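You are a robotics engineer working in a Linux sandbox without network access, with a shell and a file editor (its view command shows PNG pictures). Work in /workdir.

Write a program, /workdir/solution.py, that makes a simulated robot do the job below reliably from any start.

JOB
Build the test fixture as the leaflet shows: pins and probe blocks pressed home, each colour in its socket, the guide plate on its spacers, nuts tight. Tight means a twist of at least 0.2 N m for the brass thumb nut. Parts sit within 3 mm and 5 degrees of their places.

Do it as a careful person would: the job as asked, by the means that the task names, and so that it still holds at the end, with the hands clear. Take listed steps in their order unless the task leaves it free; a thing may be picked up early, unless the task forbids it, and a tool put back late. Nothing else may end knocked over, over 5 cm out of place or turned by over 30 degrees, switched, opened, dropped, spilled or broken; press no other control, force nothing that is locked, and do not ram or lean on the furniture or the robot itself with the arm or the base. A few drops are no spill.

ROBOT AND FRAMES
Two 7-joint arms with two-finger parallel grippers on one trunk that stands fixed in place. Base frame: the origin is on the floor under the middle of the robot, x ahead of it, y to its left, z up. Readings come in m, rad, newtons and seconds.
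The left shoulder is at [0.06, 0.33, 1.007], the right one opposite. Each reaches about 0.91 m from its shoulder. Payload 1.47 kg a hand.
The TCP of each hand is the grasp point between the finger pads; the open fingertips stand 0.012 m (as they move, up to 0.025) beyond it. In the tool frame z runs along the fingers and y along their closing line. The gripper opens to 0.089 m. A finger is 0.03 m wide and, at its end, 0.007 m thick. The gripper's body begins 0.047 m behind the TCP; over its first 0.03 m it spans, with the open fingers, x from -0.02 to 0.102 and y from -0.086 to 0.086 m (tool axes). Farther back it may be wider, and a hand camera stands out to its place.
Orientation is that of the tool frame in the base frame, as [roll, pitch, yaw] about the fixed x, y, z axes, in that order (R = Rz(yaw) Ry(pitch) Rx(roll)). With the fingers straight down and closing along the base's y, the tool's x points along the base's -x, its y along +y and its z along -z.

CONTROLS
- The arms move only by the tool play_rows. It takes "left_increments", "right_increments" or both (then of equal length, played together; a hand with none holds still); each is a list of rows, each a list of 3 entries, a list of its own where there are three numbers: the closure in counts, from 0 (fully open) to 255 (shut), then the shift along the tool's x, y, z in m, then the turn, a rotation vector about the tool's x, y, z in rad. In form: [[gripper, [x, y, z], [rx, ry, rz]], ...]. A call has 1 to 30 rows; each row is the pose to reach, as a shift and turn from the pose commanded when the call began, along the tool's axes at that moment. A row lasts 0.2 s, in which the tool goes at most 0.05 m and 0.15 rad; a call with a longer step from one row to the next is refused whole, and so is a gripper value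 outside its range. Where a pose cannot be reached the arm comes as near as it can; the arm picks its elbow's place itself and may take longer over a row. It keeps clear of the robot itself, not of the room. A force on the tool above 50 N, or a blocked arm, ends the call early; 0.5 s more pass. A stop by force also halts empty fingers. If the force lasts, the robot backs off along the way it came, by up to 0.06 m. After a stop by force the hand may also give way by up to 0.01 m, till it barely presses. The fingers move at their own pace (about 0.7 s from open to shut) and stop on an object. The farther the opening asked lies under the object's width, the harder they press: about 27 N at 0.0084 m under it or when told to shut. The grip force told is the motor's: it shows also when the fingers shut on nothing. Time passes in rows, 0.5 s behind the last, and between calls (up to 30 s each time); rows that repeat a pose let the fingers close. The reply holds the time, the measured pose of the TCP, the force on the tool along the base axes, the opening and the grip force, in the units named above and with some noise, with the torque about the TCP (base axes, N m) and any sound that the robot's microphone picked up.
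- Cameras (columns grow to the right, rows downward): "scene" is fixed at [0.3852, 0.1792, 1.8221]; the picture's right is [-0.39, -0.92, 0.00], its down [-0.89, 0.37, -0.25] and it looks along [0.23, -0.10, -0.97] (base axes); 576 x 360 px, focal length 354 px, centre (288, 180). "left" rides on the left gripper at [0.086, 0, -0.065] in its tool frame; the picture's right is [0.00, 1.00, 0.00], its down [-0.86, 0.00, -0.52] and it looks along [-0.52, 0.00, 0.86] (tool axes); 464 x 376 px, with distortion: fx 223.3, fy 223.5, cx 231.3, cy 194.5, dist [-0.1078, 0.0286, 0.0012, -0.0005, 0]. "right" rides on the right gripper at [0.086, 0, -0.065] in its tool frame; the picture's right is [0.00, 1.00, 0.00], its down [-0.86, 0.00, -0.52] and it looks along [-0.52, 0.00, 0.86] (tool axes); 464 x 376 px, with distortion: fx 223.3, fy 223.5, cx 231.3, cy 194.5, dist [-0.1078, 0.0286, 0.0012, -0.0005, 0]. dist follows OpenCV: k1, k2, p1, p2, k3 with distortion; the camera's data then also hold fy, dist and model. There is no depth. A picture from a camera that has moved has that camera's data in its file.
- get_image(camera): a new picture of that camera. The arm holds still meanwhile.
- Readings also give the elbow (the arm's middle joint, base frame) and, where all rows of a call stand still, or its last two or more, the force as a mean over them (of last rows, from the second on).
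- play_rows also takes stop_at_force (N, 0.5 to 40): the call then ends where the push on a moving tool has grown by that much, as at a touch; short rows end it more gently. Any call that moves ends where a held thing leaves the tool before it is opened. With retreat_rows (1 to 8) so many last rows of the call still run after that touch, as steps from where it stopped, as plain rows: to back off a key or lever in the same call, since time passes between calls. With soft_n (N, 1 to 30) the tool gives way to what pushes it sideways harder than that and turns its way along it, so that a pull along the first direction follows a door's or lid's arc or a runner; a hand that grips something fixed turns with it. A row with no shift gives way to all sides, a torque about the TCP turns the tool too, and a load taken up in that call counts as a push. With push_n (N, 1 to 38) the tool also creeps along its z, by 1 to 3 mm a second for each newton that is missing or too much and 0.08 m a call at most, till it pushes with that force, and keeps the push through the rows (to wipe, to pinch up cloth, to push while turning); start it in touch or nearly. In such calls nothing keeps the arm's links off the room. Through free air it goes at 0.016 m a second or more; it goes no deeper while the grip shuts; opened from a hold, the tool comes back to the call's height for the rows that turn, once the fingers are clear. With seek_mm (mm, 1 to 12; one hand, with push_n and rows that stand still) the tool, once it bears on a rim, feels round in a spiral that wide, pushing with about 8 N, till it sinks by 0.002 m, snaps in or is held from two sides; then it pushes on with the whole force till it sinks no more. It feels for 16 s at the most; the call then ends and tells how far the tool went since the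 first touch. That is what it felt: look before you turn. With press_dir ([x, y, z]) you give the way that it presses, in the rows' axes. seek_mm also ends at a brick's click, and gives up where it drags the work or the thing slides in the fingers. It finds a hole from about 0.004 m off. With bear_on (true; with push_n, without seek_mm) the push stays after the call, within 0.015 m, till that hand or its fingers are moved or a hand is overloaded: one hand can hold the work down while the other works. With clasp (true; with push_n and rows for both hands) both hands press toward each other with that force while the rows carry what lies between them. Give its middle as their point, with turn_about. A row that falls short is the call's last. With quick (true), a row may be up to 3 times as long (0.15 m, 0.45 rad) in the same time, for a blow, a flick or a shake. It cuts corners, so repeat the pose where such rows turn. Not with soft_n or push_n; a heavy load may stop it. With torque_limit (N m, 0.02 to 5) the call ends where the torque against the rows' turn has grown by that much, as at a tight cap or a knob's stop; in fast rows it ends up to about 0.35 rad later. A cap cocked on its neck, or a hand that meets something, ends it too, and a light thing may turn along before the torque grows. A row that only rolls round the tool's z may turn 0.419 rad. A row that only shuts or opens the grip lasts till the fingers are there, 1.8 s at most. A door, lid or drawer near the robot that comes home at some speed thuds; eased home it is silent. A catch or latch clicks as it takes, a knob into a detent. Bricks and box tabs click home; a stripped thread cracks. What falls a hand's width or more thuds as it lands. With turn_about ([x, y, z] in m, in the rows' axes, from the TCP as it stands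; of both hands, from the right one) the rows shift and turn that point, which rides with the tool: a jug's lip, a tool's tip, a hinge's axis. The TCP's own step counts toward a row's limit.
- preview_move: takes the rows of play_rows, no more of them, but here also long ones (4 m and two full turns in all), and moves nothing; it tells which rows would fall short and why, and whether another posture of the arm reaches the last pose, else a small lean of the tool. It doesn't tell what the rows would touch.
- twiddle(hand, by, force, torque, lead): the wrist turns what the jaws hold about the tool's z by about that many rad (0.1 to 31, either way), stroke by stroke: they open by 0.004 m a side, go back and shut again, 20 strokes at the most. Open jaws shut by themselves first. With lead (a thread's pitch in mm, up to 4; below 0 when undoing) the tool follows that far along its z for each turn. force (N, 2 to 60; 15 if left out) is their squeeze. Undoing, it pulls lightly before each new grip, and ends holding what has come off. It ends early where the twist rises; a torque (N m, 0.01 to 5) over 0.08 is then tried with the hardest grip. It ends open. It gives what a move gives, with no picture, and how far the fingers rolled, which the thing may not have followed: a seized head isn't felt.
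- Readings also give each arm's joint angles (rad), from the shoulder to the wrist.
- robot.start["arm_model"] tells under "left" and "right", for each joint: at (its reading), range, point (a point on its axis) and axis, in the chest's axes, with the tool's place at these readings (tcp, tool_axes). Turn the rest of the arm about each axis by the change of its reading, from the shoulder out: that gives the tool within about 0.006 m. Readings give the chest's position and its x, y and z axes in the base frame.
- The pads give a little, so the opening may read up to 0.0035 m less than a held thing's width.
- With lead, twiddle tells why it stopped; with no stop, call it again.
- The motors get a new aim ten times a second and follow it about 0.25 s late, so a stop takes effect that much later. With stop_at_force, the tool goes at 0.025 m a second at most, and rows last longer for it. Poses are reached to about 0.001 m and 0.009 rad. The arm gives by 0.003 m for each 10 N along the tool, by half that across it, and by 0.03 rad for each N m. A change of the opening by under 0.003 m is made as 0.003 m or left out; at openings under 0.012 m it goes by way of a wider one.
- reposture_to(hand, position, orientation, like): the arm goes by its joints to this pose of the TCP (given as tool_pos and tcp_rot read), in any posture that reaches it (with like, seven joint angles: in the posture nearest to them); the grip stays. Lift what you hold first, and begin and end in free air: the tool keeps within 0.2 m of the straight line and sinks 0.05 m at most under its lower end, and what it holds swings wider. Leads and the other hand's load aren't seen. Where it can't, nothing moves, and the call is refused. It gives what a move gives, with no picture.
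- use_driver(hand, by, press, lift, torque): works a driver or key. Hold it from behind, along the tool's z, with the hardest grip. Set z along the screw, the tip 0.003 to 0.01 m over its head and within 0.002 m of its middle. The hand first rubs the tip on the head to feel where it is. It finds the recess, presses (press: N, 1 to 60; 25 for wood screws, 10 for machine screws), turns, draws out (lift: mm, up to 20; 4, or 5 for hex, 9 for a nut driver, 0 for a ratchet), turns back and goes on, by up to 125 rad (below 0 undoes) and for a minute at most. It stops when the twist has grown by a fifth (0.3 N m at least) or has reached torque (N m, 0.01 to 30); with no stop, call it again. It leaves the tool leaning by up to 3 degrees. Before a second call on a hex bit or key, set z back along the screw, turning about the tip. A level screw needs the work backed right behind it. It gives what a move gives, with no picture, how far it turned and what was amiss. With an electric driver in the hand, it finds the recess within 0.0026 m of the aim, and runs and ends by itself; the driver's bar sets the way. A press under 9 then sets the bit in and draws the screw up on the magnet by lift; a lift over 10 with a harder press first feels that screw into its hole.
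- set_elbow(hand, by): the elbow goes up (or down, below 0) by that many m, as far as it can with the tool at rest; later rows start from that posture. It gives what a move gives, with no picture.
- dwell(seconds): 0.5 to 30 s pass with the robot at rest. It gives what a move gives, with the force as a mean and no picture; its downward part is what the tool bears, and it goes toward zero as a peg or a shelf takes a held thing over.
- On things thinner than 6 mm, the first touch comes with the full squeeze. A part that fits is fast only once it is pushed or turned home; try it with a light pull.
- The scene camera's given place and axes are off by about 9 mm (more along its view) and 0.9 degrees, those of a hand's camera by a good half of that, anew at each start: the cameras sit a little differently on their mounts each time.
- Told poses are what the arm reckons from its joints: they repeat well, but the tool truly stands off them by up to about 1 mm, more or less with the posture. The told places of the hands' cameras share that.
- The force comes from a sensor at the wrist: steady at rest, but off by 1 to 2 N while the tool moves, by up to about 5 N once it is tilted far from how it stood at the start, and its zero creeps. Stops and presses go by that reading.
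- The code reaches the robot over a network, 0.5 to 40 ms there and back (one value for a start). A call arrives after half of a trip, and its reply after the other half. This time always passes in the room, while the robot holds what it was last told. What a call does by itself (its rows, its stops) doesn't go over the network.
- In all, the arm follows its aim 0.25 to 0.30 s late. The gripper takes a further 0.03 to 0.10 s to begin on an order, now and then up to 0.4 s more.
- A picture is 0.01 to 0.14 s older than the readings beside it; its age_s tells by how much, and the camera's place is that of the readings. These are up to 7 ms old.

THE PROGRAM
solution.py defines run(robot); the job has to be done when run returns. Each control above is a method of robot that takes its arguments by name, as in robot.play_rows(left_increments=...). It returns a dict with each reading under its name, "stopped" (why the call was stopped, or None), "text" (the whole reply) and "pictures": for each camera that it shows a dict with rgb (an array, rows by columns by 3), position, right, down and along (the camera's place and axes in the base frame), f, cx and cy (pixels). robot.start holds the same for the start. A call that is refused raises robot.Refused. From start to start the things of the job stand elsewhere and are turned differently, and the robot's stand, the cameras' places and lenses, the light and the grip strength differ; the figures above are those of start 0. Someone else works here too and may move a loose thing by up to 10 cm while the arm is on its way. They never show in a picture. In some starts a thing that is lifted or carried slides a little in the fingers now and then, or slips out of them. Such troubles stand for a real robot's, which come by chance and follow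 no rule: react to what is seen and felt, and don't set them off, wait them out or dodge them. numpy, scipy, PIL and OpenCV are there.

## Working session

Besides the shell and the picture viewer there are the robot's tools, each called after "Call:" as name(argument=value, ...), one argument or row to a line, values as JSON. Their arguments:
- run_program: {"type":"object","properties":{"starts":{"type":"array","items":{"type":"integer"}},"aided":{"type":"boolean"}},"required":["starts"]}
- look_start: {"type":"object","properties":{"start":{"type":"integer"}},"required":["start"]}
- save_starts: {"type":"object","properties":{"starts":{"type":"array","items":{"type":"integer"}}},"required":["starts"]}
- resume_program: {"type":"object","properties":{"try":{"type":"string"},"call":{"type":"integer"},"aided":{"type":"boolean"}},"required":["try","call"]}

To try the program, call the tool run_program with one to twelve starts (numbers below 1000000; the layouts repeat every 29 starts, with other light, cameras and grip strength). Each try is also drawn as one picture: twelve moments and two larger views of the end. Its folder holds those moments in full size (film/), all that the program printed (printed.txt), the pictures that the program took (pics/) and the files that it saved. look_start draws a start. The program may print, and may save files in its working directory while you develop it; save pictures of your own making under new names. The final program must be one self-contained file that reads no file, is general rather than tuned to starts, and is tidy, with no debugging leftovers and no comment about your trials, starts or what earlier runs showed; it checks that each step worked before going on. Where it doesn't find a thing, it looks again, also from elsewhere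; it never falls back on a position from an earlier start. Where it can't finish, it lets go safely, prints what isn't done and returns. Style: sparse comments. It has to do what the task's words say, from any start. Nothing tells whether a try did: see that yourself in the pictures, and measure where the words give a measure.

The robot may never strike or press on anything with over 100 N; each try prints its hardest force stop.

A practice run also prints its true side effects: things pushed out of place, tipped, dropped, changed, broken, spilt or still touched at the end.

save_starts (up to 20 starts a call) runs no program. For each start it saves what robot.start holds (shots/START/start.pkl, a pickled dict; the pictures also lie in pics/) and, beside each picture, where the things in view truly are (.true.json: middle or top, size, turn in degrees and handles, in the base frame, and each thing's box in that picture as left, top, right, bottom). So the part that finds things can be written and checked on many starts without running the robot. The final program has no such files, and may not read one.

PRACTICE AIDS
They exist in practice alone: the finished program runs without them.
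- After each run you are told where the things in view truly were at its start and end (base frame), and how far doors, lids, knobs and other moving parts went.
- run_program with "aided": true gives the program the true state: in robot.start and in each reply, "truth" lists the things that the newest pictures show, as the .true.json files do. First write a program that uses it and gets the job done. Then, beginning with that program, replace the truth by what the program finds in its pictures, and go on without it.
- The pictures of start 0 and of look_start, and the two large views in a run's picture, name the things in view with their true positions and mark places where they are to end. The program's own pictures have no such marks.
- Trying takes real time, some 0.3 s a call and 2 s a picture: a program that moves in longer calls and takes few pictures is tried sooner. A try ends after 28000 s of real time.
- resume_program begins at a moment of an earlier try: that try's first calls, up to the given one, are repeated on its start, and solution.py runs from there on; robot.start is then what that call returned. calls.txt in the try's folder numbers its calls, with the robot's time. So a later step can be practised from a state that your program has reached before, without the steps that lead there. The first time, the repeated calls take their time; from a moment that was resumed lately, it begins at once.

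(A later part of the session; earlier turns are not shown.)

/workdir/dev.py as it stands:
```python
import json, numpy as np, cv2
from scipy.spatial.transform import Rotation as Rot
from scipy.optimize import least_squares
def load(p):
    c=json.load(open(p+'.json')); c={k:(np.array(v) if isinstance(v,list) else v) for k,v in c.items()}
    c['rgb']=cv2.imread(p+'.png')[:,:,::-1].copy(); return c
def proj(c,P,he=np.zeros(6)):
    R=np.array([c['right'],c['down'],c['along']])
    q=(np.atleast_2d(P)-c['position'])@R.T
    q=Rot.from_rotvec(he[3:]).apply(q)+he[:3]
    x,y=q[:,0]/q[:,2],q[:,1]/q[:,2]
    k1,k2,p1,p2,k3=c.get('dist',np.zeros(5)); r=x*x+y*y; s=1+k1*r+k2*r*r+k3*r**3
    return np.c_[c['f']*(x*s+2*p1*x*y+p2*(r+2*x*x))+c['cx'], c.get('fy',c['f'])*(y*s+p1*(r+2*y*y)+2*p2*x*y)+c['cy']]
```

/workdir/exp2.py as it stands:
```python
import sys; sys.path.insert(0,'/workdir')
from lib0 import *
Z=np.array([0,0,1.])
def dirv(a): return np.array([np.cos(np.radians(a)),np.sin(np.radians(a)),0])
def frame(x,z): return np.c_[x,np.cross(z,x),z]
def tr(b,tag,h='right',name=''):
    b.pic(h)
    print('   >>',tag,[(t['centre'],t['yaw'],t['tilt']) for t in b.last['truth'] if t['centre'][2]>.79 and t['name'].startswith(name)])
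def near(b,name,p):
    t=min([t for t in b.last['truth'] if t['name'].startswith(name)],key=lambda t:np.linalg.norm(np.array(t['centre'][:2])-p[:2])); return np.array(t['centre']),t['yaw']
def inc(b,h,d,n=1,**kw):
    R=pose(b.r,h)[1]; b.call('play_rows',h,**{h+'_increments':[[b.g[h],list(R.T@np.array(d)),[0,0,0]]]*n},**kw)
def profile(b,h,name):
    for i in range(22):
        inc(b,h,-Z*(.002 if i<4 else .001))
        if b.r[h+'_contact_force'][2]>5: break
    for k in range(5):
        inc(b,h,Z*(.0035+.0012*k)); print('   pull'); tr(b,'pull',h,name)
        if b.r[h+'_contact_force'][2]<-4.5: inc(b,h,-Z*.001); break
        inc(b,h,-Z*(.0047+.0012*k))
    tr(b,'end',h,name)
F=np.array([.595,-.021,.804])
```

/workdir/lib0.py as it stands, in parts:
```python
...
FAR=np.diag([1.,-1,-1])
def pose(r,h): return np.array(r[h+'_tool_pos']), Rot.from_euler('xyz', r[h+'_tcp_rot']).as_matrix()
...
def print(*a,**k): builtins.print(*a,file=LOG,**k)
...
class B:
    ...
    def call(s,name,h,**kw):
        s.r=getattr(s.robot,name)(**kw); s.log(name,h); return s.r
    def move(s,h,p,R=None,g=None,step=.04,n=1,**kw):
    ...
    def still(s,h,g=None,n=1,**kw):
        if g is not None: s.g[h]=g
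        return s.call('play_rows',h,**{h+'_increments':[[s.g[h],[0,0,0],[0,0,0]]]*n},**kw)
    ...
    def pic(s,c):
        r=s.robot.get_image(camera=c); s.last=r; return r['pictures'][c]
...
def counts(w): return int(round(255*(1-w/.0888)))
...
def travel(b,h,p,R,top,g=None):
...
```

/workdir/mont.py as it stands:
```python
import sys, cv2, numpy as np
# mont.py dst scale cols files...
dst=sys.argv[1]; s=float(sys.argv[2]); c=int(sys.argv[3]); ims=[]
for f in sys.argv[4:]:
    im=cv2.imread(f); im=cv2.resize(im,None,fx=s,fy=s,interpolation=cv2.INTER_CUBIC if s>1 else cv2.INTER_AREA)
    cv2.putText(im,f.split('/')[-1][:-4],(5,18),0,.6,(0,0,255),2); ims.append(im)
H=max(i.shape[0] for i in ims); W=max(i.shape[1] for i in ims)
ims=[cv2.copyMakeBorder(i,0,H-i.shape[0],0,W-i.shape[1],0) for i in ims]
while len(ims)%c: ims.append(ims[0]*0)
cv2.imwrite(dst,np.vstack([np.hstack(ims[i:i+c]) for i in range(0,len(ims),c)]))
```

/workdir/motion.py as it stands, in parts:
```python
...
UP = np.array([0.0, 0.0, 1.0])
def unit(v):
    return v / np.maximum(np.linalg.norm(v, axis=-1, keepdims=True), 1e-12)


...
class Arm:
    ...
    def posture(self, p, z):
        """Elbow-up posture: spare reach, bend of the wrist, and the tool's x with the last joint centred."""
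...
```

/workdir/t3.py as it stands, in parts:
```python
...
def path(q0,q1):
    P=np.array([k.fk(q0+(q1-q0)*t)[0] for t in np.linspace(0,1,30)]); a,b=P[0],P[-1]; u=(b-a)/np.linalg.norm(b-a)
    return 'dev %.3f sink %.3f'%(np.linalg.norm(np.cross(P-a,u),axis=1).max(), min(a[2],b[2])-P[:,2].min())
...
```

Call:
resume_program(
  try="runs/011_start10",
  call=96,
  aided=true,
)

```text
start 10: the program ran to its end; ended at 163 s after 43 calls; force stops 0; side effects: fx plate is still touched; picture: runs/012_start10/film.png
truly, at the start (base frame, m): green guide plate middle [0.65, 0.236, 0.784], turned -90.0 degrees; white spacer middle [0.509, 0.122, 0.774], turned 78.0 degrees; white spacer middle [0.42, 0.091, 0.774], turned 27.0 degrees; white spacer middle [0.425, 0.302, 0.774], turned -135.0 degrees; white spacer middle [0.462, -0.176, 0.774], turned -148.0 degrees; blue probe block middle [0.734, -0.273, 0.767], turned 172.0 degrees; red probe block middle [0.584, -0.401, 0.761], turned -25.0 degrees; blue probe block middle [0.634, -0.37, 0.767], turned 128.0 degrees; yellow probe block middle [0.405, -0.214, 0.761], turned -178.0 degrees; blue probe block middle [0.73, -0.135, 0.767], turned -3.0 degrees; red probe block middle [0.716, -0.335, 0.767], turned -74.0 degrees; red probe block middle [0.452, -0.33, 0.767], turned 175.0 degrees; yellow probe block middle [0.394, 0.0, 0.759], turned -164.0 degrees; yellow probe block middle [0.405, -0.1, 0.763], turned -154.0 degrees; tooling pin middle [0.465, -0.111, 0.765], turned 81.0 degrees; tooling pin middle [0.523, -0.166, 0.765], turned 74.0 degrees
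truly, at the end (base frame, m): green guide plate middle [0.65, 0.236, 0.822], turned -90.0 degrees; white spacer middle [0.538, 0.073, 0.82], turned 55.0 degrees; white spacer middle [0.538, -0.112, 0.82], turned 28.0 degrees; white spacer middle [0.652, 0.071, 0.82], turned -135.0 degrees; white spacer middle [0.46, -0.27, 0.767], turned 179.0 degrees; blue probe block middle [0.734, -0.273, 0.767], turned 176.0 degrees; red probe block middle [0.584, -0.401, 0.761], turned -24.0 degrees; blue probe block middle [0.634, -0.37, 0.767], turned 129.0 degrees; yellow probe block middle [0.405, -0.214, 0.761], turned -178.0 degrees; blue probe block middle [0.73, -0.135, 0.767], turned -3.0 degrees; red probe block middle [0.716, -0.335, 0.767], turned -75.0 degrees; red probe block middle [0.633, -0.044, 0.817], turned 90.0 degrees; yellow probe block middle [0.394, 0.0, 0.759], turned -164.0 degrees; yellow probe block middle [0.406, -0.1, 0.762], turned -155.0 degrees; tooling pin middle [0.523, -0.166, 0.765], turned 74.0 degrees; brass thumb nut middle [0.468, 0.345, 0.766], turned 149.0 degrees
```

```bash
cd /workdir && cut -c1-420 runs/012_start10/log.txt; ls runs/012_start10/pics | grep png
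```

```text
play_ t=90.2 l p=[0.4238, 0.3016, 0.8499] F=[-0.3, 0.0, -1.0] op=0.0319  
   err [-0.0012 -0.0004 -0.0001] q [ 0.5 -0.2 -0.4  2.6 -0.1  0.7  0.2] spin -0.1
play_ t=91.2 l p=[0.4255, 0.3021, 0.8002] F=[0.3, 0.2, -0.6] op=0.0319  
play_ t=92.1 l p=[0.4254, 0.302, 0.8] F=[0.2, 0.2, -0.5] op=0.0173  
play_ t=95.6 l p=[0.6524, 0.0705, 0.9024] F=[0.1, 0.1, -0.6] op=0.0173  
   err [-0.     -0.0005  0.0004] q [ 0.6  0.7 -0.3  1.3  0.2  1.2  0.3] spin -0.4
   >> near [([0.538, 0.073, 0.82], 55.0, 0), ([0.652, 0.071, 0.877], -135.0, 0)]
play_ t=101.4 l p=[0.6525, 0.0705, 0.8455] F=[0.1, 0.3, -0.1] op=0.0173 stopped in row 2 (left hand): it sank and bears again, or is held from two sides {'the left tool went since the first touch': [-0.0004, 0.0, -0.0374]}
t: 101.4
left_tool_pos: [0.6525, 0.0705, 0.8455]
left_tcp_rot: [-3.138, 0.002, 0.0]
left_contact_force: [0.1, 0.3, -0.1]
left_mean force: [-0.16, 0.2, 0.85]
left_wrist_torque: [-0.03, 0.02, 0.0]
left_opening: 0.0173
left_finger_force: 25.4
left_joint angles: [0.597, 0.745, -0.265, 1.346, 0.201, 1.079, 0.305]
left_elbow: [0.263, 0.2091, 1.188]
right_tool_pos: [0.349, -0.3987, 0.9931]
right_tcp_rot: [3.136, 0.0, 0.0]
right_contact_force: [-0.1, -0.1, -0.1]
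right_mean force: [-0.08, -0.09, -0.25]
right_wrist_torque: [0.0, -0.02, 0.0]
right_opening: 0.0281
right_finger_force: 0.0
right_joint angle
   >> down [([0.538, 0.073, 0.82], 55.0, 0), ([0.652, 0.071, 0.82], -135.0, 0)]
play_ t=102.3 l p=[0.6525, 0.0706, 0.8454] F=[0.1, 0.1, -0.6] op=0.0276  
play_ t=105.7 l p=[0.4202, 0.0903, 0.8481] F=[-0.1, 0.1, -0.5] op=0.0324  
   err [ 0.0002 -0.0007 -0.0019] q [ 0.8  0.1 -0.2  2.3  0.   0.7  0.6] spin -0.6
play_ t=106.8 l p=[0.4198, 0.0916, 0.8007] F=[-0.1, 0.0, -0.6] op=0.0324  
play_ t=107.7 l p=[0.4197, 0.0916, 0.8005] F=[-0.1, -0.1, -0.4] op=0.0185  
play_ t=110.2 l p=[0.5391, -0.113, 0.9023] F=[0.1, 0.2, -1.1] op=0.0185  
   err [ 0.0014  0.0004 -0.0002] q [ 0.8  0.7 -0.2  1.2  0.1  1.2  0.7] spin -0.7
   >> near [([0.538, 0.073, 0.82], 55.0, 0), ([0.54, -0.112, 0.876], 28.0, 1)]
play_ t=117.4 l p=[0.537, -0.1122, 0.8464] F=[-0.1, 0.3, -0.1] op=0.0185 stopped in row 2 (left hand): it sank and bears again, or is held from two sides {'the left tool went since the first touch': [-0.0024, 0.001, -0.052]}
t: 117.4
left_tool_pos: [0.537, -0.1122, 0.8464]
left_tcp_rot: [3.133, -0.002, -0.002]
left_contact_force: [-0.1, 0.3, -0.1]
left_mean force: [-0.12, 0.44, 1.91]
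left_wrist_torque: [-0.03, 0.0, 0.0]
left_opening: 0.0185
left_finger_force: 26.1
left_joint angles: [0.85, 0.74, -0.15, 1.337, 0.12, 1.068, 0.679]
left_elbow: [0.2219, 0.1579, 1.1881]
right_tool_pos: [0.349, -0.3987, 0.9931]
right_tcp_rot: [3.136, 0.0, 0.0]
right_contact_force: [-0.1, 0.6, -0.5]
right_mean force: [-0.03, 0.27, -0.38]
right_wrist_torque: [-0.11, -0.01, -0.01]
right_opening: 0.0281
right_finger_force: 0.0
right_joint a
   >> down [([0.538, 0.073, 0.82], 55.0, 0), ([0.538, -0.112, 0.82], 28.0, 0)]
play_ t=118.3 l p=[0.537, -0.1121, 0.8463] F=[0.1, 0.1, -0.3] op=0.0276  
play_ t=121.8 l p=[0.5497, 0.3302, 0.9003] F=[0.3, 0.0, -0.5] op=0.0276  
   err [-0.0003  0.0002  0.0003] q [ 0.4  0.2 -0.4  2.1  0.1  0.9 -0.1] spin 0.0
play_ t=124.0 r p=[0.4618, -0.1756, 0.8508] F=[0.2, 0.1, -0.7] op=0.0319  
   err [-0.0002  0.0004  0.0008] q [ 0.6  0.  -0.2  2.4  0.   0.7  0.4] spin 0.4
play_ t=124.9 r p=[0.462, -0.1768, 0.7998] F=[0.2, 0.3, -0.1] op=0.0319  
play_ t=126.0 r p=[0.4616, -0.1769, 0.7995] F=[0.5, 0.0, -0.8] op=0.0  
play_ t=129.2 r p=[0.6542, -0.0193, 0.9082] F=[0.5, 0.2, -0.5] op=0.0  
   err [ 0.0006  0.0006 -0.0003] q [ 0.6  0.8 -0.2  1.1  0.1  1.3  0.4] spin 0.5
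   >> near [([0.538, 0.073, 0.82], 55.0, 0), ([0.538, -0.112, 0.82], 28.0, 0), ([0.652, 0.071, 0.82], -135.0, 0)]
play_ t=148.7 r p=[0.6554, -0.0158, 0.8719] F=[2.4, -0.2, 5.4] op=0.0  {'the right tool went since the first touch': [-0.0001, 0.0036, 0.0004]}
t: 148.7
left_tool_pos: [0.5498, 0.3297, 0.9002]
left_tcp_rot: [3.14, 0.002, -0.003]
left_contact_force: [0.1, 0.3, -0.4]
left_mean force: [0.02, 0.26, -0.45]
left_wrist_torque: [-0.03, 0.0, 0.0]
left_opening: 0.0276
left_finger_force: 0.0
left_joint angles: [0.368, 0.152, -0.382, 2.07, 0.072, 0.934, -0.058]
left_elbow: [0.1529, 0.3149, 1.2889]
right_tool_pos: [0.6554, -0.0158, 0.8719]
right_tcp_rot: [3.14, -0.009, 0.001]
right_contact_force: [2.4, -0.2, 5.4]
right_mean force: [1.95, 0.11, 4.71]
right_wrist_torque: [0.0, 0.03, 0.0]
right_opening: 0.0
right_finger_force: 20.4
right_joint angles
   >> down [([0.538, 0.073, 0.82], 55.0, 0), ([0.538, -0.112, 0.82], 28.0, 0), ([0.652, 0.071, 0.82], -135.0, 0)]
play_ t=151.1 r p=[0.6555, -0.0163, 0.8712] F=[0.7, -0.4, 1.1] op=0.0281  
play_ t=154.6 r p=[0.4482, -0.3487, 0.9439] F=[0.1, -0.1, -0.5] op=0.0281  
   err [-0.0018  0.0013 -0.0061] q [ 0.3 -0.3 -0.4  2.4 -0.1  1.   0. ] spin -0.1
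play_ t=156.1 l p=[0.6503, 0.3288, 0.8498] F=[0.1, 0.2, -0.5] op=0.0305  
   err [ 0.0003  0.0008 -0.0002] q [ 0.3  0.5 -0.3  1.7  0.2  1.  -0.1] spin -0.0
play_ t=157.1 l p=[0.6509, 0.328, 0.8029] F=[0.3, 0.4, -0.5] op=0.0305  
play_ t=158.0 l p=[0.6507, 0.3279, 0.8028] F=[0.2, 0.0, -0.1] op=0.018  
   >> grip []
play_ t=159.5 l p=[0.6503, 0.3276, 0.8418] F=[0.5, 0.0, -3.9] op=0.018  
play_ t=160.7 l p=[0.6504, 0.3276, 0.842] F=[0.5, 0.0, -3.7] op=0.018  
[0.29, 0.07, 0.01]
   >> lift [([0.65, 0.236, 0.822], -90.0, 1)]
play_ t=163.2 l p=[0.6504, 0.3276, 0.842] F=[0.4, 0.0, -3.6] op=0.018  
   >> lift [([0.65, 0.236, 0.822], -90.0, 1)]
114_left.png
117_left.png
120_left.png
123_left.png
126_left.png
129_left.png
133_left.png
135_left.png
138_left.png
143_right.png
146_right.png
148_right.png
151_right.png
155_left.png
159_left.png
162_left.png
163_scene.png
165_left.png
```

View /workdir/runs/012_start10/film.png

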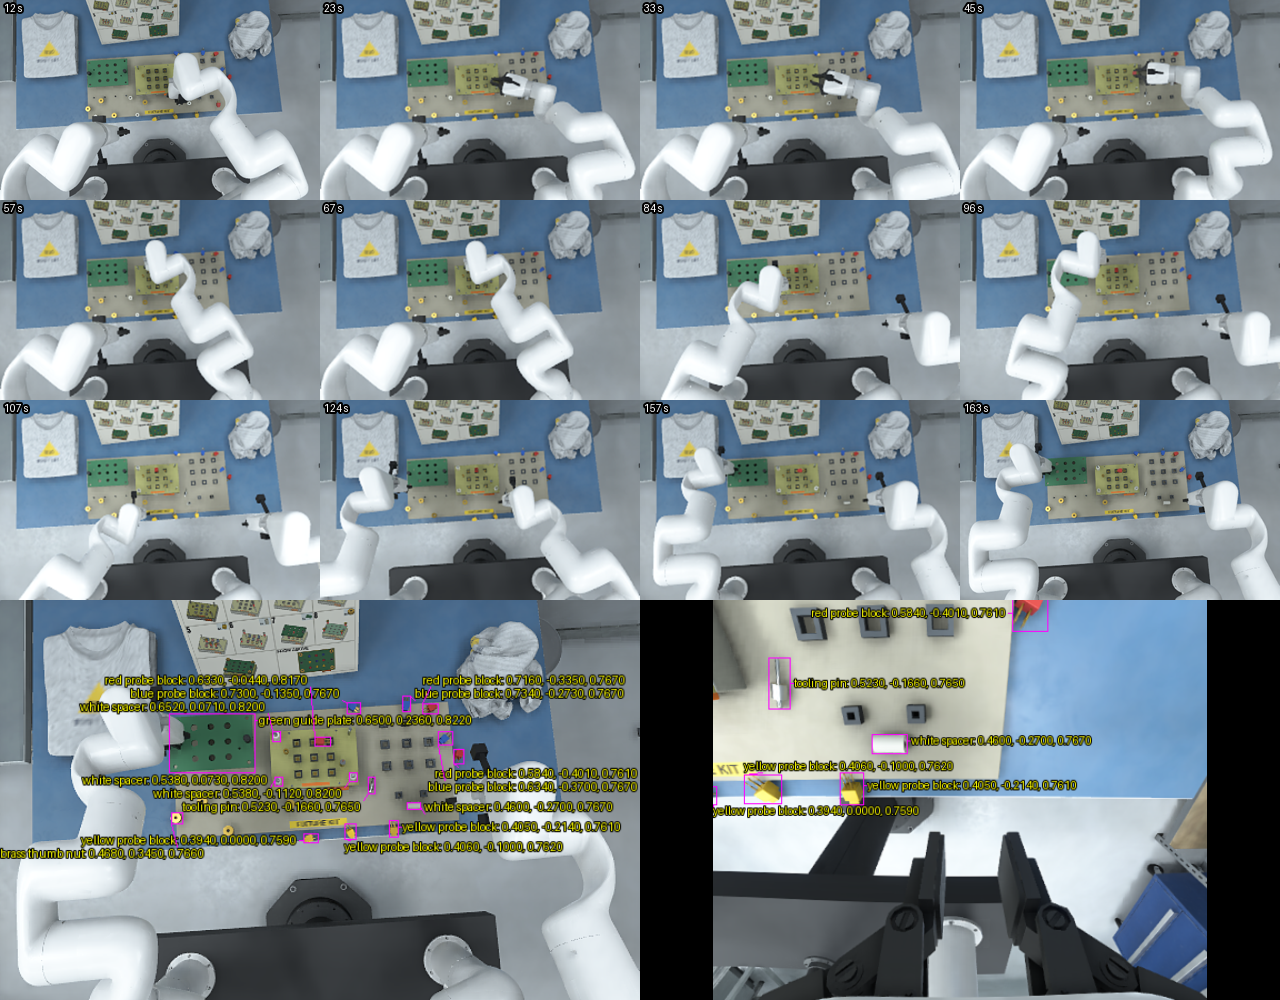

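```bash
cd /workdir && P=runs/012_start10/pics; python mont.py v/a.png 1.2 3 $P/143_right.png $P/146_right.png $P/148_right.png $P/151_right.png $P/155_left.png $P/162_left.png; tail -3 runs/012_start10/calls.txt; cat runs/012_start10/printed.txt | tail
```

```text
137 160.7 s get_image
138 163.2 s play_rows
139 163.2 s get_image
```

View /workdir/v/a.png

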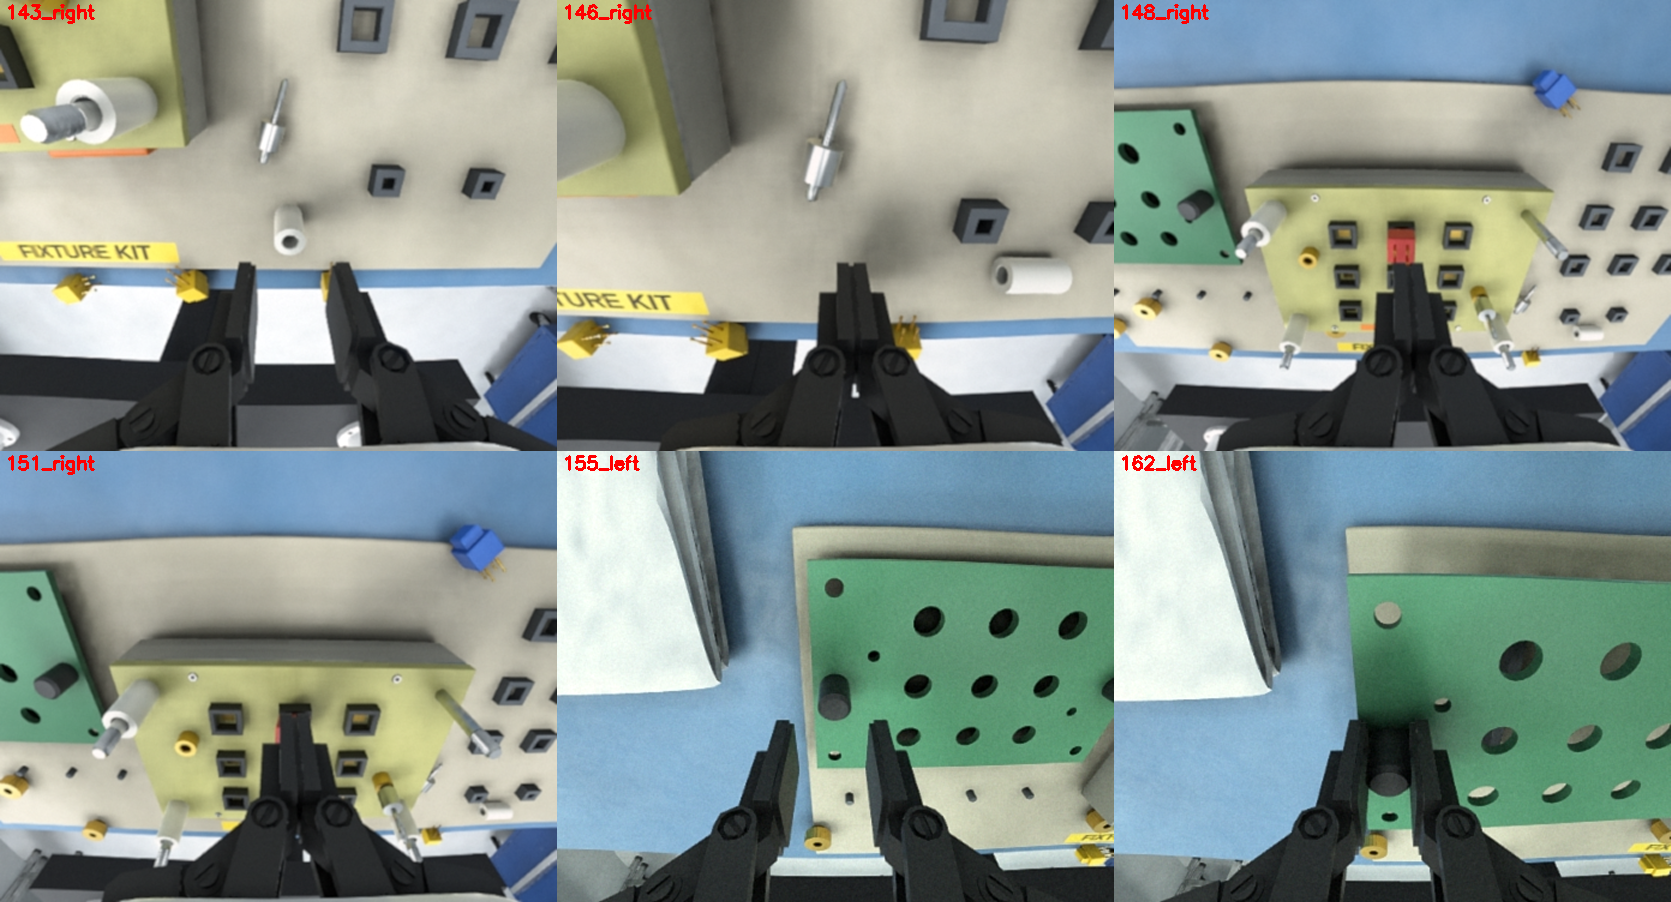

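```bash
cd /workdir
cat > solution.py <<'EOF'
import sys; sys.path.insert(0,'/workdir')
from exp2 import *
def txt(b): print('   ',[l[:300] for l in b.r['text'].split('\n') if not l.startswith(('left_','right_','chest','t:','truth'))], b.r['left_wrist_torque'])
def run(robot):
    b=B(robot); h='left'; b.g[h]=255
    travel(b,h,np.array([.5957,.071,.897]),FAR,.905); tr(b,'over',h,'green')
    b.still(h,n=2,push_n=8,seek_mm=4); txt(b); tr(b,'down',h,'green')
    b.still(h,counts(.03)); b.g[h]=counts(.036)
    travel(b,h,np.array([.503,.272,.82]),FAR,.93); b.pic(h)
    print([t for t in b.last['truth'] if 'nut' in t['name']])
    c,_=near(b,'brass',np.array([.503,.272]))
    b.move(h,np.r_[c[:2],.786]); b.still(h,255); b.pic(h)
    if b.r['left_opening']<.01: return
    c,_=near(b,'brass',c); off=c-pose(b.r,h)[0]; print(off)
    travel(b,h,F+[-.057,.092,.065]-off,FAR,.92); tr(b,'over',h,'brass')
    b.still(h,n=2,push_n=5,seek_mm=3); txt(b); tr(b,'down',h,'brass')
    for i in range(3):
        b.call('twiddle',h,hand=h,by=25,lead=1.25,torque=.3); txt(b); tr(b,'tw',h,'brass')
        if b.r['stopped'] and 'twist' in b.r['stopped']: break
EOF
```

```text
(no output)
```

Call:
resume_program(
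  try="runs/012_start10",
  call=139,
  aided=true,
)

```text
start 10: the program ran to its end; ended at 209 s after 20 calls; force stops 0; side effects: fx base is still touched; picture: runs/013_start10/film.png
truly, at the start (base frame, m): green guide plate middle [0.65, 0.236, 0.784], turned -90.0 degrees; white spacer middle [0.509, 0.122, 0.774], turned 78.0 degrees; white spacer middle [0.42, 0.091, 0.774], turned 27.0 degrees; white spacer middle [0.425, 0.302, 0.774], turned -135.0 degrees; white spacer middle [0.462, -0.176, 0.774], turned -148.0 degrees; blue probe block middle [0.734, -0.273, 0.767], turned 172.0 degrees; red probe block middle [0.584, -0.401, 0.761], turned -25.0 degrees; blue probe block middle [0.634, -0.37, 0.767], turned 128.0 degrees; yellow probe block middle [0.405, -0.214, 0.761], turned -178.0 degrees; blue probe block middle [0.73, -0.135, 0.767], turned -3.0 degrees; red probe block middle [0.716, -0.335, 0.767], turned -74.0 degrees; red probe block middle [0.452, -0.33, 0.767], turned 175.0 degrees; yellow probe block middle [0.394, 0.0, 0.759], turned -164.0 degrees; yellow probe block middle [0.405, -0.1, 0.763], turned -154.0 degrees; tooling pin middle [0.465, -0.111, 0.765], turned 81.0 degrees; tooling pin middle [0.523, -0.166, 0.765], turned 74.0 degrees
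truly, at the end (base frame, m): green guide plate middle [0.595, -0.021, 0.85], turned -90.0 degrees; white spacer middle [0.538, -0.112, 0.82], turned 28.0 degrees; white spacer middle [0.46, -0.27, 0.767], turned 179.0 degrees; blue probe block middle [0.734, -0.273, 0.767], turned 176.0 degrees; red probe block middle [0.584, -0.401, 0.761], turned -24.0 degrees; blue probe block middle [0.634, -0.37, 0.767], turned 129.0 degrees; yellow probe block middle [0.405, -0.214, 0.761], turned -178.0 degrees; blue probe block middle [0.73, -0.135, 0.767], turned -3.0 degrees; red probe block middle [0.716, -0.335, 0.767], turned -74.0 degrees; red probe block middle [0.633, -0.044, 0.817], turned 90.0 degrees; yellow probe block middle [0.394, 0.0, 0.759], turned -164.0 degrees; yellow probe block middle [0.406, -0.099, 0.761], turned -156.0 degrees; tooling pin middle [0.523, -0.166, 0.765], turned 74.0 degrees; brass thumb nut middle [0.459, 0.359, 0.761], turned 155.0 degrees; brass thumb nut middle [0.506, 0.276, 0.766], turned -147.0 degrees; brass thumb nut middle [0.483, 0.05, 0.766], turned -16.0 degrees
```

```bash
cd /workdir; cut -c1-700 runs/013_start10/log.txt; ls runs/013_start10/pics | grep png; tail -8 runs/013_start10/calls.txt
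```

```text
play_ t=166.2 l p=[0.5946, 0.0722, 0.8983] F=[0.1, -0.1, -3.4] op=0.018  
   err [-0.0011  0.0012  0.0013] q [ 0.6  0.5 -0.2  1.6  0.1  1.1  0.4] spin -0.5
   >> over [([0.593, -0.019, 0.879], -91.0, 1)]
play_ t=185.2 l p=[0.5956, 0.0711, 0.8684] F=[-1.3, 2.7, 2.0] op=0.018  {'the left tool went since the first touch': [0.0002, -0.0001, -0.0005]}
    ["left joints allow a turn about the tool's z of: [4.014, -3.142]", 'the left tool went since the first touch: [0.0002, -0.0001, -0.0005]'] [0.31, 0.19, 0.2]
   >> down [([0.595, -0.021, 0.85], -90.0, 0)]
play_ t=186.5 l p=[0.5953, 0.0711, 0.8685] F=[0.6, 0.0, -0.7] op=0.0295  
play_ t=189.6 l p=[0.5035, 0.2703, 0.8176] F=[0.1, 0.2, -0.3] op=0.0355  
   err [ 0.0005 -0.0017 -0.0024] q [ 0.4  0.2 -0.3  2.3  0.1  0.7  0.1] spin -0.1
[{'name': 'brass thumb nut', 'centre': [0.468, 0.345, 0.766], 'size': [0.025, 0.025, 0.016], 'yaw': 149.0, 'tilt': 0, 'foot_top_z': [0.758, 0.774]}]
play_ t=190.8 l p=[0.4715, 0.3471, 0.7914] F=[3.5, 2.6, 6.2] op=0.0377  
play_ t=196.3 l p=[0.4708, 0.3437, 0.7915] F=[0.7, -2.9, 8.6] op=0.0175  
[-0.0088  0.0093 -0.0255]
play_ t=199.9 l p=[0.5443, 0.0631, 0.8888] F=[0.4, 0.0, -0.5] op=0.0  
   err [-0.0025  0.0014 -0.0057] q [ 0.7  0.4 -0.2  1.8  0.1  1.   0.5] spin -0.5
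   >> over []
play_ t=203.3 l p=[0.5453, 0.0612, 0.8715] F=[0.6, -0.6, 0.7] op=0.0 stopped in row 2 (left hand): it sank and bears again, or is held from two sides {'the left tool went since the first touch': [0.0005, -0.0004, -0.0069]}
    ["left joints allow a turn about the tool's z of: [4.189, -3.142]", 'the left tool went since the first touch: [0.0005, -0.0004, -0.0069]', 'stopped in row 2 (left hand): it sank and bears again, or is held from two sides; the commanded pose is now the measured one'] [0.01, 0.05, 0.0]
   >> down []
twidd t=205.3 l p=[0.5453, 0.0612, 0.8715] F=[0.5, -0.2, -0.2] op=0.0 the jaws are shut, and hold nothing {'fingers rolled': 0.0, 'strokes': 0}
    ['fingers rolled: 0.0', 'strokes: 0', 'stopped: the jaws are shut, and hold nothing'] [0.02, 0.04, 0.0]
   >> tw []
twidd t=207.4 l p=[0.5453, 0.0612, 0.8715] F=[0.3, -0.2, -0.3] op=0.0 the jaws are shut, and hold nothing {'fingers rolled': 0.0, 'strokes': 0}
    ['fingers rolled: 0.0', 'strokes: 0', 'stopped: the jaws are shut, and hold nothing'] [0.02, 0.04, 0.0]
   >> tw []
twidd t=209.4 l p=[0.5453, 0.0612, 0.8715] F=[0.3, -0.1, -0.2] op=0.0 the jaws are shut, and hold nothing {'fingers rolled': 0.0, 'strokes': 0}
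    ['fingers rolled: 0.0', 'strokes: 0', 'stopped: the jaws are shut, and hold nothing'] [0.03, 0.05, 0.01]
   >> tw []
166_left.png
169_left.png
172_left.png
175_left.png
179_left.png
181_left.png
183_left.png
185_left.png
188_left.png
190_left.png
152 203.3 s play_rows
153 203.3 s get_image
154 205.3 s twiddle
155 205.3 s get_image
156 207.4 s twiddle
157 207.4 s get_image
158 209.4 s twiddle
159 209.4 s get_image
```

```bash
cd /workdir && sed -n 139,148p runs/013_start10/calls.txt; cat > solution.py <<'EOF'
import sys; sys.path.insert(0,'/workdir')
from exp2 import *
def txt(b): print('   ',[l[:300] for l in b.r['text'].split('\n') if not l.startswith(('left_','right_','chest','t:','truth'))], b.r['left_wrist_torque'],b.r['left_joint angles'][6])
def run(robot):
    b=B(robot); h='left'; b.g[h]=counts(.04)
    b.still(h)
    b.move(h,np.r_[.505,.275,.786]); b.still(h,255); b.pic(h)
    if b.r['left_opening']<.01: return
    off=np.array([0,0,-.02])
    travel(b,h,F+[-.057,.092,.065]-off,FAR,.92); tr(b,'over',h,'brass')
    b.still(h,n=2,push_n=5,seek_mm=3); txt(b); tr(b,'down',h,'brass')
    for i in range(3):
        b.call('twiddle',h,hand=h,by=25,lead=1.25,torque=.3); txt(b); tr(b,'tw',h,'brass')
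        if b.r['stopped'] and 'twist' in b.r['stopped']: break
EOF
python - <<'EOF'
from dev import *
c=load('runs/013_start10/pics/175_left'); print(c['position']); print(proj(c,[[.506,.276,.774],[.506,.276,.758]]))
EOF
python mont.py v/a.png 1.2 2 runs/013_start10/pics/175_left.png runs/013_start10/pics/166_left.png
```

```text
139 163.2 s get_image
140 166.2 s play_rows
141 166.2 s get_image
142 185.2 s play_rows
143 185.2 s get_image
144 186.5 s play_rows
145 189.6 s play_rows
146 189.6 s get_image
147 190.8 s play_rows
148 196.3 s play_rows
[0.5894 0.2699 0.8824]
[[222.00479009 220.32979408]
 [222.82070476 205.67904843]]
```

View /workdir/v/a.png

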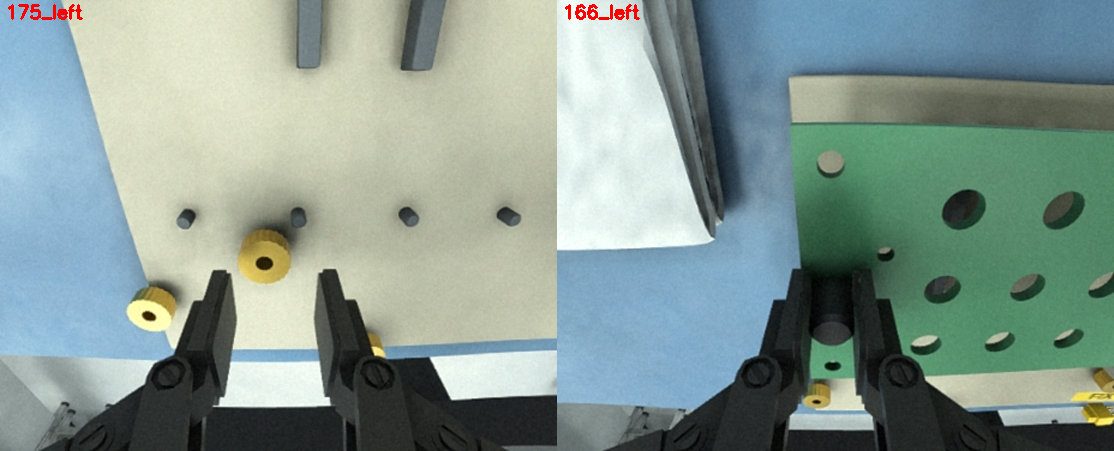

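Call:
resume_program(
  try="runs/013_start10",
  call=146,
  aided=true,
)

```text
start 10: the program ran to its end; ended at 347 s after 14 calls; force stops 0; side effects: none; picture: runs/014_start10/film.png
truly, at the start (base frame, m): green guide plate middle [0.65, 0.236, 0.784], turned -90.0 degrees; white spacer middle [0.509, 0.122, 0.774], turned 78.0 degrees; white spacer middle [0.42, 0.091, 0.774], turned 27.0 degrees; white spacer middle [0.425, 0.302, 0.774], turned -135.0 degrees; white spacer middle [0.462, -0.176, 0.774], turned -148.0 degrees; blue probe block middle [0.734, -0.273, 0.767], turned 172.0 degrees; red probe block middle [0.584, -0.401, 0.761], turned -25.0 degrees; blue probe block middle [0.634, -0.37, 0.767], turned 128.0 degrees; yellow probe block middle [0.405, -0.214, 0.761], turned -178.0 degrees; blue probe block middle [0.73, -0.135, 0.767], turned -3.0 degrees; red probe block middle [0.716, -0.335, 0.767], turned -74.0 degrees; red probe block middle [0.452, -0.33, 0.767], turned 175.0 degrees; yellow probe block middle [0.394, 0.0, 0.759], turned -164.0 degrees; yellow probe block middle [0.405, -0.1, 0.763], turned -154.0 degrees; tooling pin middle [0.465, -0.111, 0.765], turned 81.0 degrees; tooling pin middle [0.523, -0.166, 0.765], turned 74.0 degrees
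truly, at the end (base frame, m): green guide plate middle [0.594, -0.021, 0.85], turned -90.0 degrees; white spacer middle [0.537, 0.072, 0.82], turned 56.0 degrees; white spacer middle [0.46, -0.27, 0.767], turned 179.0 degrees; blue probe block middle [0.734, -0.273, 0.767], turned 176.0 degrees; red probe block middle [0.584, -0.401, 0.76], turned -24.0 degrees; blue probe block middle [0.634, -0.37, 0.767], turned 129.0 degrees; yellow probe block middle [0.405, -0.214, 0.761], turned -178.0 degrees; blue probe block middle [0.73, -0.135, 0.767], turned -3.0 degrees; red probe block middle [0.716, -0.335, 0.767], turned -74.0 degrees; red probe block middle [0.633, -0.044, 0.817], turned 90.0 degrees; yellow probe block middle [0.394, 0.0, 0.759], turned -164.0 degrees; yellow probe block middle [0.406, -0.099, 0.761], turned -155.0 degrees; tooling pin middle [0.523, -0.166, 0.765], turned 74.0 degrees; brass thumb nut middle [0.537, 0.072, 0.85], turned -160.0 degrees; brass thumb nut middle [0.483, 0.05, 0.766], turned -16.0 degrees; brass thumb nut middle [0.426, 0.212, 0.766], turned 41.0 degrees
```

```bash
cd /workdir; cut -c1-700 runs/014_start10/log.txt; ls runs/014_start10/pics | grep png; tail -12 runs/014_start10/calls.txt
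```

```text
play_ t=190.4 l p=[0.5036, 0.2704, 0.8176] F=[0.2, 0.1, -0.3] op=0.0403  
play_ t=191.1 l p=[0.5054, 0.2753, 0.7864] F=[0.0, -0.1, -0.4] op=0.0403  
play_ t=192.3 l p=[0.5052, 0.2754, 0.7863] F=[-0.1, 0.2, -0.6] op=0.0264  
play_ t=195.4 l p=[0.5378, 0.0709, 0.889] F=[0.2, 0.0, -1.0] op=0.0264  
   err [-0.0002 -0.0001  0.    ] q [ 0.7  0.3 -0.2  1.9  0.1  1.   0.4] spin -0.5
   >> over []
play_ t=201.4 l p=[0.5364, 0.0718, 0.8764] F=[1.0, 0.0, -0.2] op=0.0247 stopped in row 2 (left hand): it sank and bears again, or is held from two sides {'the left tool went since the first touch': [-0.0019, 0.0008, -0.0079]}
    ["left joints allow a turn about the tool's z of: [3.665, -3.142]", 'the left tool went since the first touch: [-0.0019, 0.0008, -0.0079]', 'stopped in row 2 (left hand): it sank and bears again, or is held from two sides; the commanded pose is now the measured one'] [-0.02, 0.0, 0.0] 0.443
   >> down []
twidd t=263.8 l p=[0.5375, 0.072, 0.8729] F=[0.3, -0.2, -0.3] op=0.0379  {'fingers rolled': 19.024, 'strokes': 7}
    ['fingers rolled: 19.024', 'strokes: 7'] [0.03, 0.06, 0.0] -2.674
   >> tw []
twidd t=323.6 l p=[0.5374, 0.0722, 0.8695] F=[0.4, -0.5, -0.2] op=0.0377  {'fingers rolled': 16.232, 'strokes': 6}
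    ['fingers rolled: 16.232', 'strokes: 6'] [0.08, 0.06, 0.0] -3.063
   >> tw []
twidd t=347.4 l p=[0.5377, 0.0722, 0.8686] F=[0.2, -0.3, -0.3] op=0.0379 the twist at the wrist rose to the torque asked for {'fingers rolled': 2.583, 'strokes': 3}
    ['fingers rolled: 2.583', 'strokes: 3', 'stopped: the twist at the wrist rose to the torque asked for'] [0.05, 0.03, 0.0] -2.108
   >> tw []
176_left.png
180_left.png
183_left.png
185_left.png
188_left.png
191_left.png
194_left.png
149 192.3 s play_rows
150 192.3 s get_image
151 195.4 s play_rows
152 195.4 s get_image
153 201.4 s play_rows
154 201.4 s get_image
155 263.8 s twiddle
156 263.8 s get_image
157 323.6 s twiddle
158 323.6 s get_image
159 347.4 s twiddle
160 347.4 s get_image
```

```bash
cd /workdir
cat > t5.py <<'EOF'
import json,pickle
from motion import *
seen={}
for n in range(29):
    st=pickle.load(open(f'shots/{n}/start.pkl','rb')); tr=json.load(open(f'shots/{n}/pics/000_scene.true.json'))['things']
    pl=[t for t in tr if 'plate' in t['name']]
    if not pl: print(n,'no plate'); continue
    F=np.array(pl[0]['centre'][:2])-[.055,.257]
    arms=[Arm(h,st['arm_model'][h],np.array(st['chest position'])) for h in('left','right')]
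    out=[]
    for d,zz in(((.057,.092),.853),((.057,-.092),.853),((.04,0),.83),((0,.092),.86),((0,-.092),.86)):
        best=[]
        for a in arms:
            p=np.r_[F+d,zz]; r=unit((p-a.shoulder)*[1,1,0])
            for t in range(0,60):
                z=-UP*np.cos(np.radians(t))+r*np.sin(np.radians(t))
                if a.posture(p-.02*z,z)[0]>.008: break
            best.append(t)
        out.append(tuple(best))
    print(n,F.round(3),st['chest position'],out)
a=arms[0]; print(a.upper,a.fore,a.length,a.offset)
EOF
python t5.py
```

```text
0 [0.695 0.029] [-0.0001, 0.0, 1.007] [(4, 27), (20, 8), (6, 12), (0, 16), (9, 0)]
1 [ 0.645 -0.121] [0.0, -0.0001, 1.007] [(6, 1), (31, 0), (13, 0), (0, 0), (20, 0)]
2 [0.695 0.029] [0.0, 0.0001, 1.0071] [(4, 27), (20, 8), (6, 12), (0, 16), (9, 0)]
3 [ 0.595 -0.071] [-0.0002, -0.0001, 1.0071] [(0, 0), (14, 0), (0, 0), (0, 0), (5, 0)]
4 [ 0.545 -0.071] [0.0002, 0.0002, 1.007] [(0, 0), (6, 0), (0, 0), (0, 0), (0, 0)]
5 [ 0.545 -0.171] [-0.0001, -0.0001, 1.0072] [(0, 0), (21, 0), (4, 0), (0, 0), (13, 0)]
6 [ 0.645 -0.071] [0.0001, 0.0002, 1.007] [(2, 6), (23, 0), (7, 0), (0, 0), (13, 0)]
7 [ 0.695 -0.071] [-0.0, -0.0001, 1.0069] [(11, 15), (34, 2), (17, 3), (1, 5), (22, 0)]
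8 [ 0.545 -0.121] [0.0, -0.0, 1.007] [(0, 0), (13, 0), (0, 0), (0, 0), (5, 0)]
9 [ 0.595 -0.021] [0.0, 0.0002, 1.007] [(0, 2), (7, 0), (0, 0), (0, 0), (0, 0)]
10 [ 0.595 -0.021] [0.0001, -0.0001, 1.007] [(0, 2), (7, 0), (0, 0), (0, 0), (0, 0)]
11 [ 0.695 -0.121] [-0.0001, -0.0, 1.007] [(16, 10), (44, 0), (23, 0), (5, 0), (30, 0)]
12 [ 0.645 -0.071] [0.0001, -0.0, 1.0071] [(2, 6), (23, 0), (7, 0), (0, 0), (13, 0)]
13 [ 0.545 -0.071] [0.0, 0.0001, 1.007] [(0, 0), (6, 0), (0, 0), (0, 0), (0, 0)]
14 [ 0.595 -0.121] [0.0001, -0.0001, 1.0069] [(0, 0), (21, 0), (5, 0), (0, 0), (12, 0)]
15 [0.695 0.029] [-0.0002, 0.0001, 1.0069] [(4, 27), (20, 8), (7, 12), (0, 16), (9, 0)]
16 [ 0.645 -0.071] [-0.0001, 0.0001, 1.0069] [(2, 6), (23, 0), (7, 0), (0, 0), (13, 0)]
17 [0.545 0.029] [-0.0001, -0.0, 1.0069] [(0, 0), (0, 0), (0, 0), (0, 0), (0, 0)]
18 [ 0.645 -0.021] [-0.0, -0.0001, 1.0069] [(0, 11), (16, 0), (2, 0), (0, 1), (6, 0)]
19 [ 0.545 -0.021] [-0.0002, 0.0, 1.007] [(0, 0), (0, 0), (0, 0), (0, 0), (0, 0)]
20 [ 0.695 -0.021] [0.0, 0.0002, 1.007] [(7, 21), (26, 4), (11, 7), (0, 10), (15, 0)]
21 [0.645 0.029] [0.0001, -0.0001, 1.0069] [(0, 17), (10, 0), (0, 3), (0, 7), (0, 0)]
22 [ 0.595 -0.121] [0.0002, -0.0001, 1.0069] [(0, 0), (21, 0), (5, 0), (0, 0), (12, 0)]
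23 [ 0.645 -0.021] [0.0002, -0.0, 1.0071] [(0, 11), (16, 0), (2, 0), (0, 1), (6, 0)]
24 [ 0.645 -0.121] [-0.0001, -0.0002, 1.0071] [(6, 1), (31, 0), (13, 0), (0, 0), (20, 0)]
25 [ 0.695 -0.121] [0.0001, -0.0001, 1.0071] [(16, 10), (44, 0), (23, 0), (5, 0), (30, 0)]
26 [ 0.645 -0.021] [-0.0001, -0.0001, 1.0069] [(0, 11), (16, 0), (2, 0), (0, 1), (6, 0)]
27 [ 0.695 -0.121] [-0.0001, -0.0001, 1.007] [(16, 10), (44, 0), (23, 0), (5, 0), (30, 0)]
28 [ 0.645 -0.171] [-0.0001, 0.0001, 1.007] [(12, 0), (42, 0), (20, 0), (2, 0), (29, 0)]
0.29762938363004415 0.3511181282702447 0.24686435 0.0760692625117235
```

```bash
cd /workdir && sed -i 's/print(f"{tag\[:5\]} t={r\[.t.\]}/print(f"{tag[:5]} [{time.time()%10000:.0f}] t={r[\x27t\x27]}/' lib0.py && grep -n 'tag\[:5\]' lib0.py && cat > solution.py <<'EOF'
import sys; sys.path.insert(0,'/workdir')
from exp2 import *
def txt(b): print('   ', b.r['left_wrist_torque'],b.r['left_joint angles'][6],b.r['left_tcp_rot'])
def run(robot):
    b=B(robot); h='left'; b.g[h]=counts(.04)
    a=np.radians(12); ca,sa=np.cos(a),np.sin(a); d=dirv(0)
    R=frame(d*ca+Z*sa,d*sa-Z*ca)
    c=np.array([.505,.2755,.766]); k=.0225
    b.move(h,c-R[:,2]*k+Z*.03,R)
    b.move(h,c-R[:,2]*k); b.still(h,255); b.pic(h)
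    if b.r['left_opening']<.01: return
    off=c-pose(b.r,h)[0]
    travel(b,h,F+[-.0575,.0925,.069]-off,R,.92); tr(b,'over',h,'brass')
    b.still(h,n=2,push_n=5,seek_mm=3,press_dir=list(-R[2])); txt(b); tr(b,'down',h,'brass')
    for i in range(4):
        b.call('twiddle',h,hand=h,by=31,lead=1.25,torque=.3); txt(b); tr(b,'tw',h,'brass')
        if b.r['stopped']: break
    b.pic('scene'); print([t for t in b.last['truth'] if 'nut' in t['name']])
EOF
```

```text
38:        print(f"{tag[:5]} [{time.time()%10000:.0f}] t={r['t']} {h[0]} p={r[h+'_tool_pos']} F={r[h+'_contact_force']} op={r[h+'_opening']} {(r['stopped'] or '')[:80]}", ex or '')
```

Call:
resume_program(
  try="runs/013_start10",
  call=146,
  aided=true,
)

```text
start 10: the program ran to its end; ended at 262 s after 11 calls; force stops 0; side effects: none; picture: runs/015_start10/film.png
truly, at the start (base frame, m): green guide plate middle [0.65, 0.236, 0.784], turned -90.0 degrees; white spacer middle [0.509, 0.122, 0.774], turned 78.0 degrees; white spacer middle [0.42, 0.091, 0.774], turned 27.0 degrees; white spacer middle [0.425, 0.302, 0.774], turned -135.0 degrees; white spacer middle [0.462, -0.176, 0.774], turned -148.0 degrees; blue probe block middle [0.734, -0.273, 0.767], turned 172.0 degrees; red probe block middle [0.584, -0.401, 0.761], turned -25.0 degrees; blue probe block middle [0.634, -0.37, 0.767], turned 128.0 degrees; yellow probe block middle [0.405, -0.214, 0.761], turned -178.0 degrees; blue probe block middle [0.73, -0.135, 0.767], turned -3.0 degrees; red probe block middle [0.716, -0.335, 0.767], turned -74.0 degrees; red probe block middle [0.452, -0.33, 0.767], turned 175.0 degrees; yellow probe block middle [0.394, 0.0, 0.759], turned -164.0 degrees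; yellow probe block middle [0.405, -0.1, 0.763], turned -154.0 degrees; tooling pin middle [0.465, -0.111, 0.765], turned 81.0 degrees; tooling pin middle [0.523, -0.166, 0.765], turned 74.0 degrees
truly, at the end (base frame, m): green guide plate middle [0.595, -0.02, 0.85], turned -90.0 degrees; white spacer middle [0.46, -0.27, 0.767], turned 179.0 degrees; blue probe block middle [0.734, -0.273, 0.767], turned 176.0 degrees; red probe block middle [0.584, -0.401, 0.761], turned -24.0 degrees; blue probe block middle [0.634, -0.37, 0.767], turned 129.0 degrees; yellow probe block middle [0.405, -0.214, 0.761], turned -178.0 degrees; blue probe block middle [0.73, -0.135, 0.767], turned -3.0 degrees; red probe block middle [0.716, -0.335, 0.767], turned -74.0 degrees; yellow probe block middle [0.394, 0.0, 0.759], turned -164.0 degrees; yellow probe block middle [0.406, -0.099, 0.761], turned -156.0 degrees; tooling pin middle [0.523, -0.166, 0.765], turned 74.0 degrees; brass thumb nut middle [0.468, 0.345, 0.766], turned 149.0 degrees; brass thumb nut middle [0.538, 0.073, 0.855], turned 121.0 degrees; brass thumb nut middle [0.483, 0.05, 0.766], turned -16.0 degrees; fixture base middle [0.59, -0.019, 0.807], turned -90.0 degrees; fixture kitting board middle [0.575, -0.02, 0.76], turned -90.0 degrees
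```

```bash
cd /workdir; cut -c1-500 runs/015_start10/log.txt; ls runs/015_start10/pics | grep png; tail -12 runs/015_start10/calls.txt
```

```text
play_ [2008] t=190.6 l p=[0.5008, 0.2754, 0.818] F=[0.0, -0.1, -0.5] op=0.0403  
play_ [2008] t=191.3 l p=[0.5001, 0.2762, 0.7885] F=[0.4, -0.6, -0.8] op=0.0403  
play_ [2010] t=192.5 l p=[0.4998, 0.2761, 0.7883] F=[0.3, -0.3, -0.7] op=0.0264  
play_ [2013] t=195.6 l p=[0.5321, 0.0723, 0.8953] F=[0.4, 0.1, -0.8] op=0.0264  
   err [-0.0002  0.0002  0.    ] q [ 0.6  0.2 -0.1  2.1 -0.1  0.7  0.6] spin -0.6
   >> over [([0.539, 0.073, 0.873], -146.0, 0)]
play_ [2018] t=198.8 l p=[0.5322, 0.0719, 0.8803] F=[0.5, -0.4, -0.2] op=0.0247 stopped in row 2 (left hand): it sank and bears again, or is held from two sides {'the left tool went since the first touch': [-0.0003, -0.0002, -0.0053]}
    [-0.02, 0.05, 0.01] 0.641 [3.141, -0.209, 0.011]
   >> down [([0.537, 0.072, 0.857], -133.0, 0)]
twidd [2079] t=262.2 l p=[0.5261, 0.0739, 0.8879] F=[0.1, -0.3, -0.6] op=0.0 the grip shut on nothing {'fingers rolled': 14.294, 'strokes': 6}
    [0.06, 0.0, 0.02] -0.152 [-2.97, -0.131, -0.874]
   >> tw [([0.538, 0.073, 0.855], 121.0, 0)]
[{'name': 'brass thumb nut', 'centre': [0.468, 0.345, 0.766], 'size': [0.025, 0.025, 0.016], 'yaw': 149.0, 'tilt': 0, 'foot_top_z': [0.758, 0.774]}, {'name': 'brass thumb nut', 'centre': [0.538, 0.073, 0.855], 'size': [0.025, 0.025, 0.016], 'yaw': 121.0, 'tilt': 0, 'foot_top_z': [0.847, 0.863]}, {'name': 'brass thumb nut', 'centre': [0.483, 0.05, 0.766], 'size': [0.025, 0.025, 0.016], 'yaw': -16.0, 'tilt': 0, 'foot_top_z': [0.758, 0.774]}]
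177_left.png
181_left.png
183_left.png
185_left.png
188_left.png
189_scene.png
146 189.6 s get_image
147 190.6 s play_rows
148 191.3 s play_rows
149 192.5 s play_rows
150 192.5 s get_image
151 195.6 s play_rows
152 195.6 s get_image
153 198.8 s play_rows
154 198.9 s get_image
155 262.2 s twiddle
156 262.2 s get_image
157 262.3 s get_image
```

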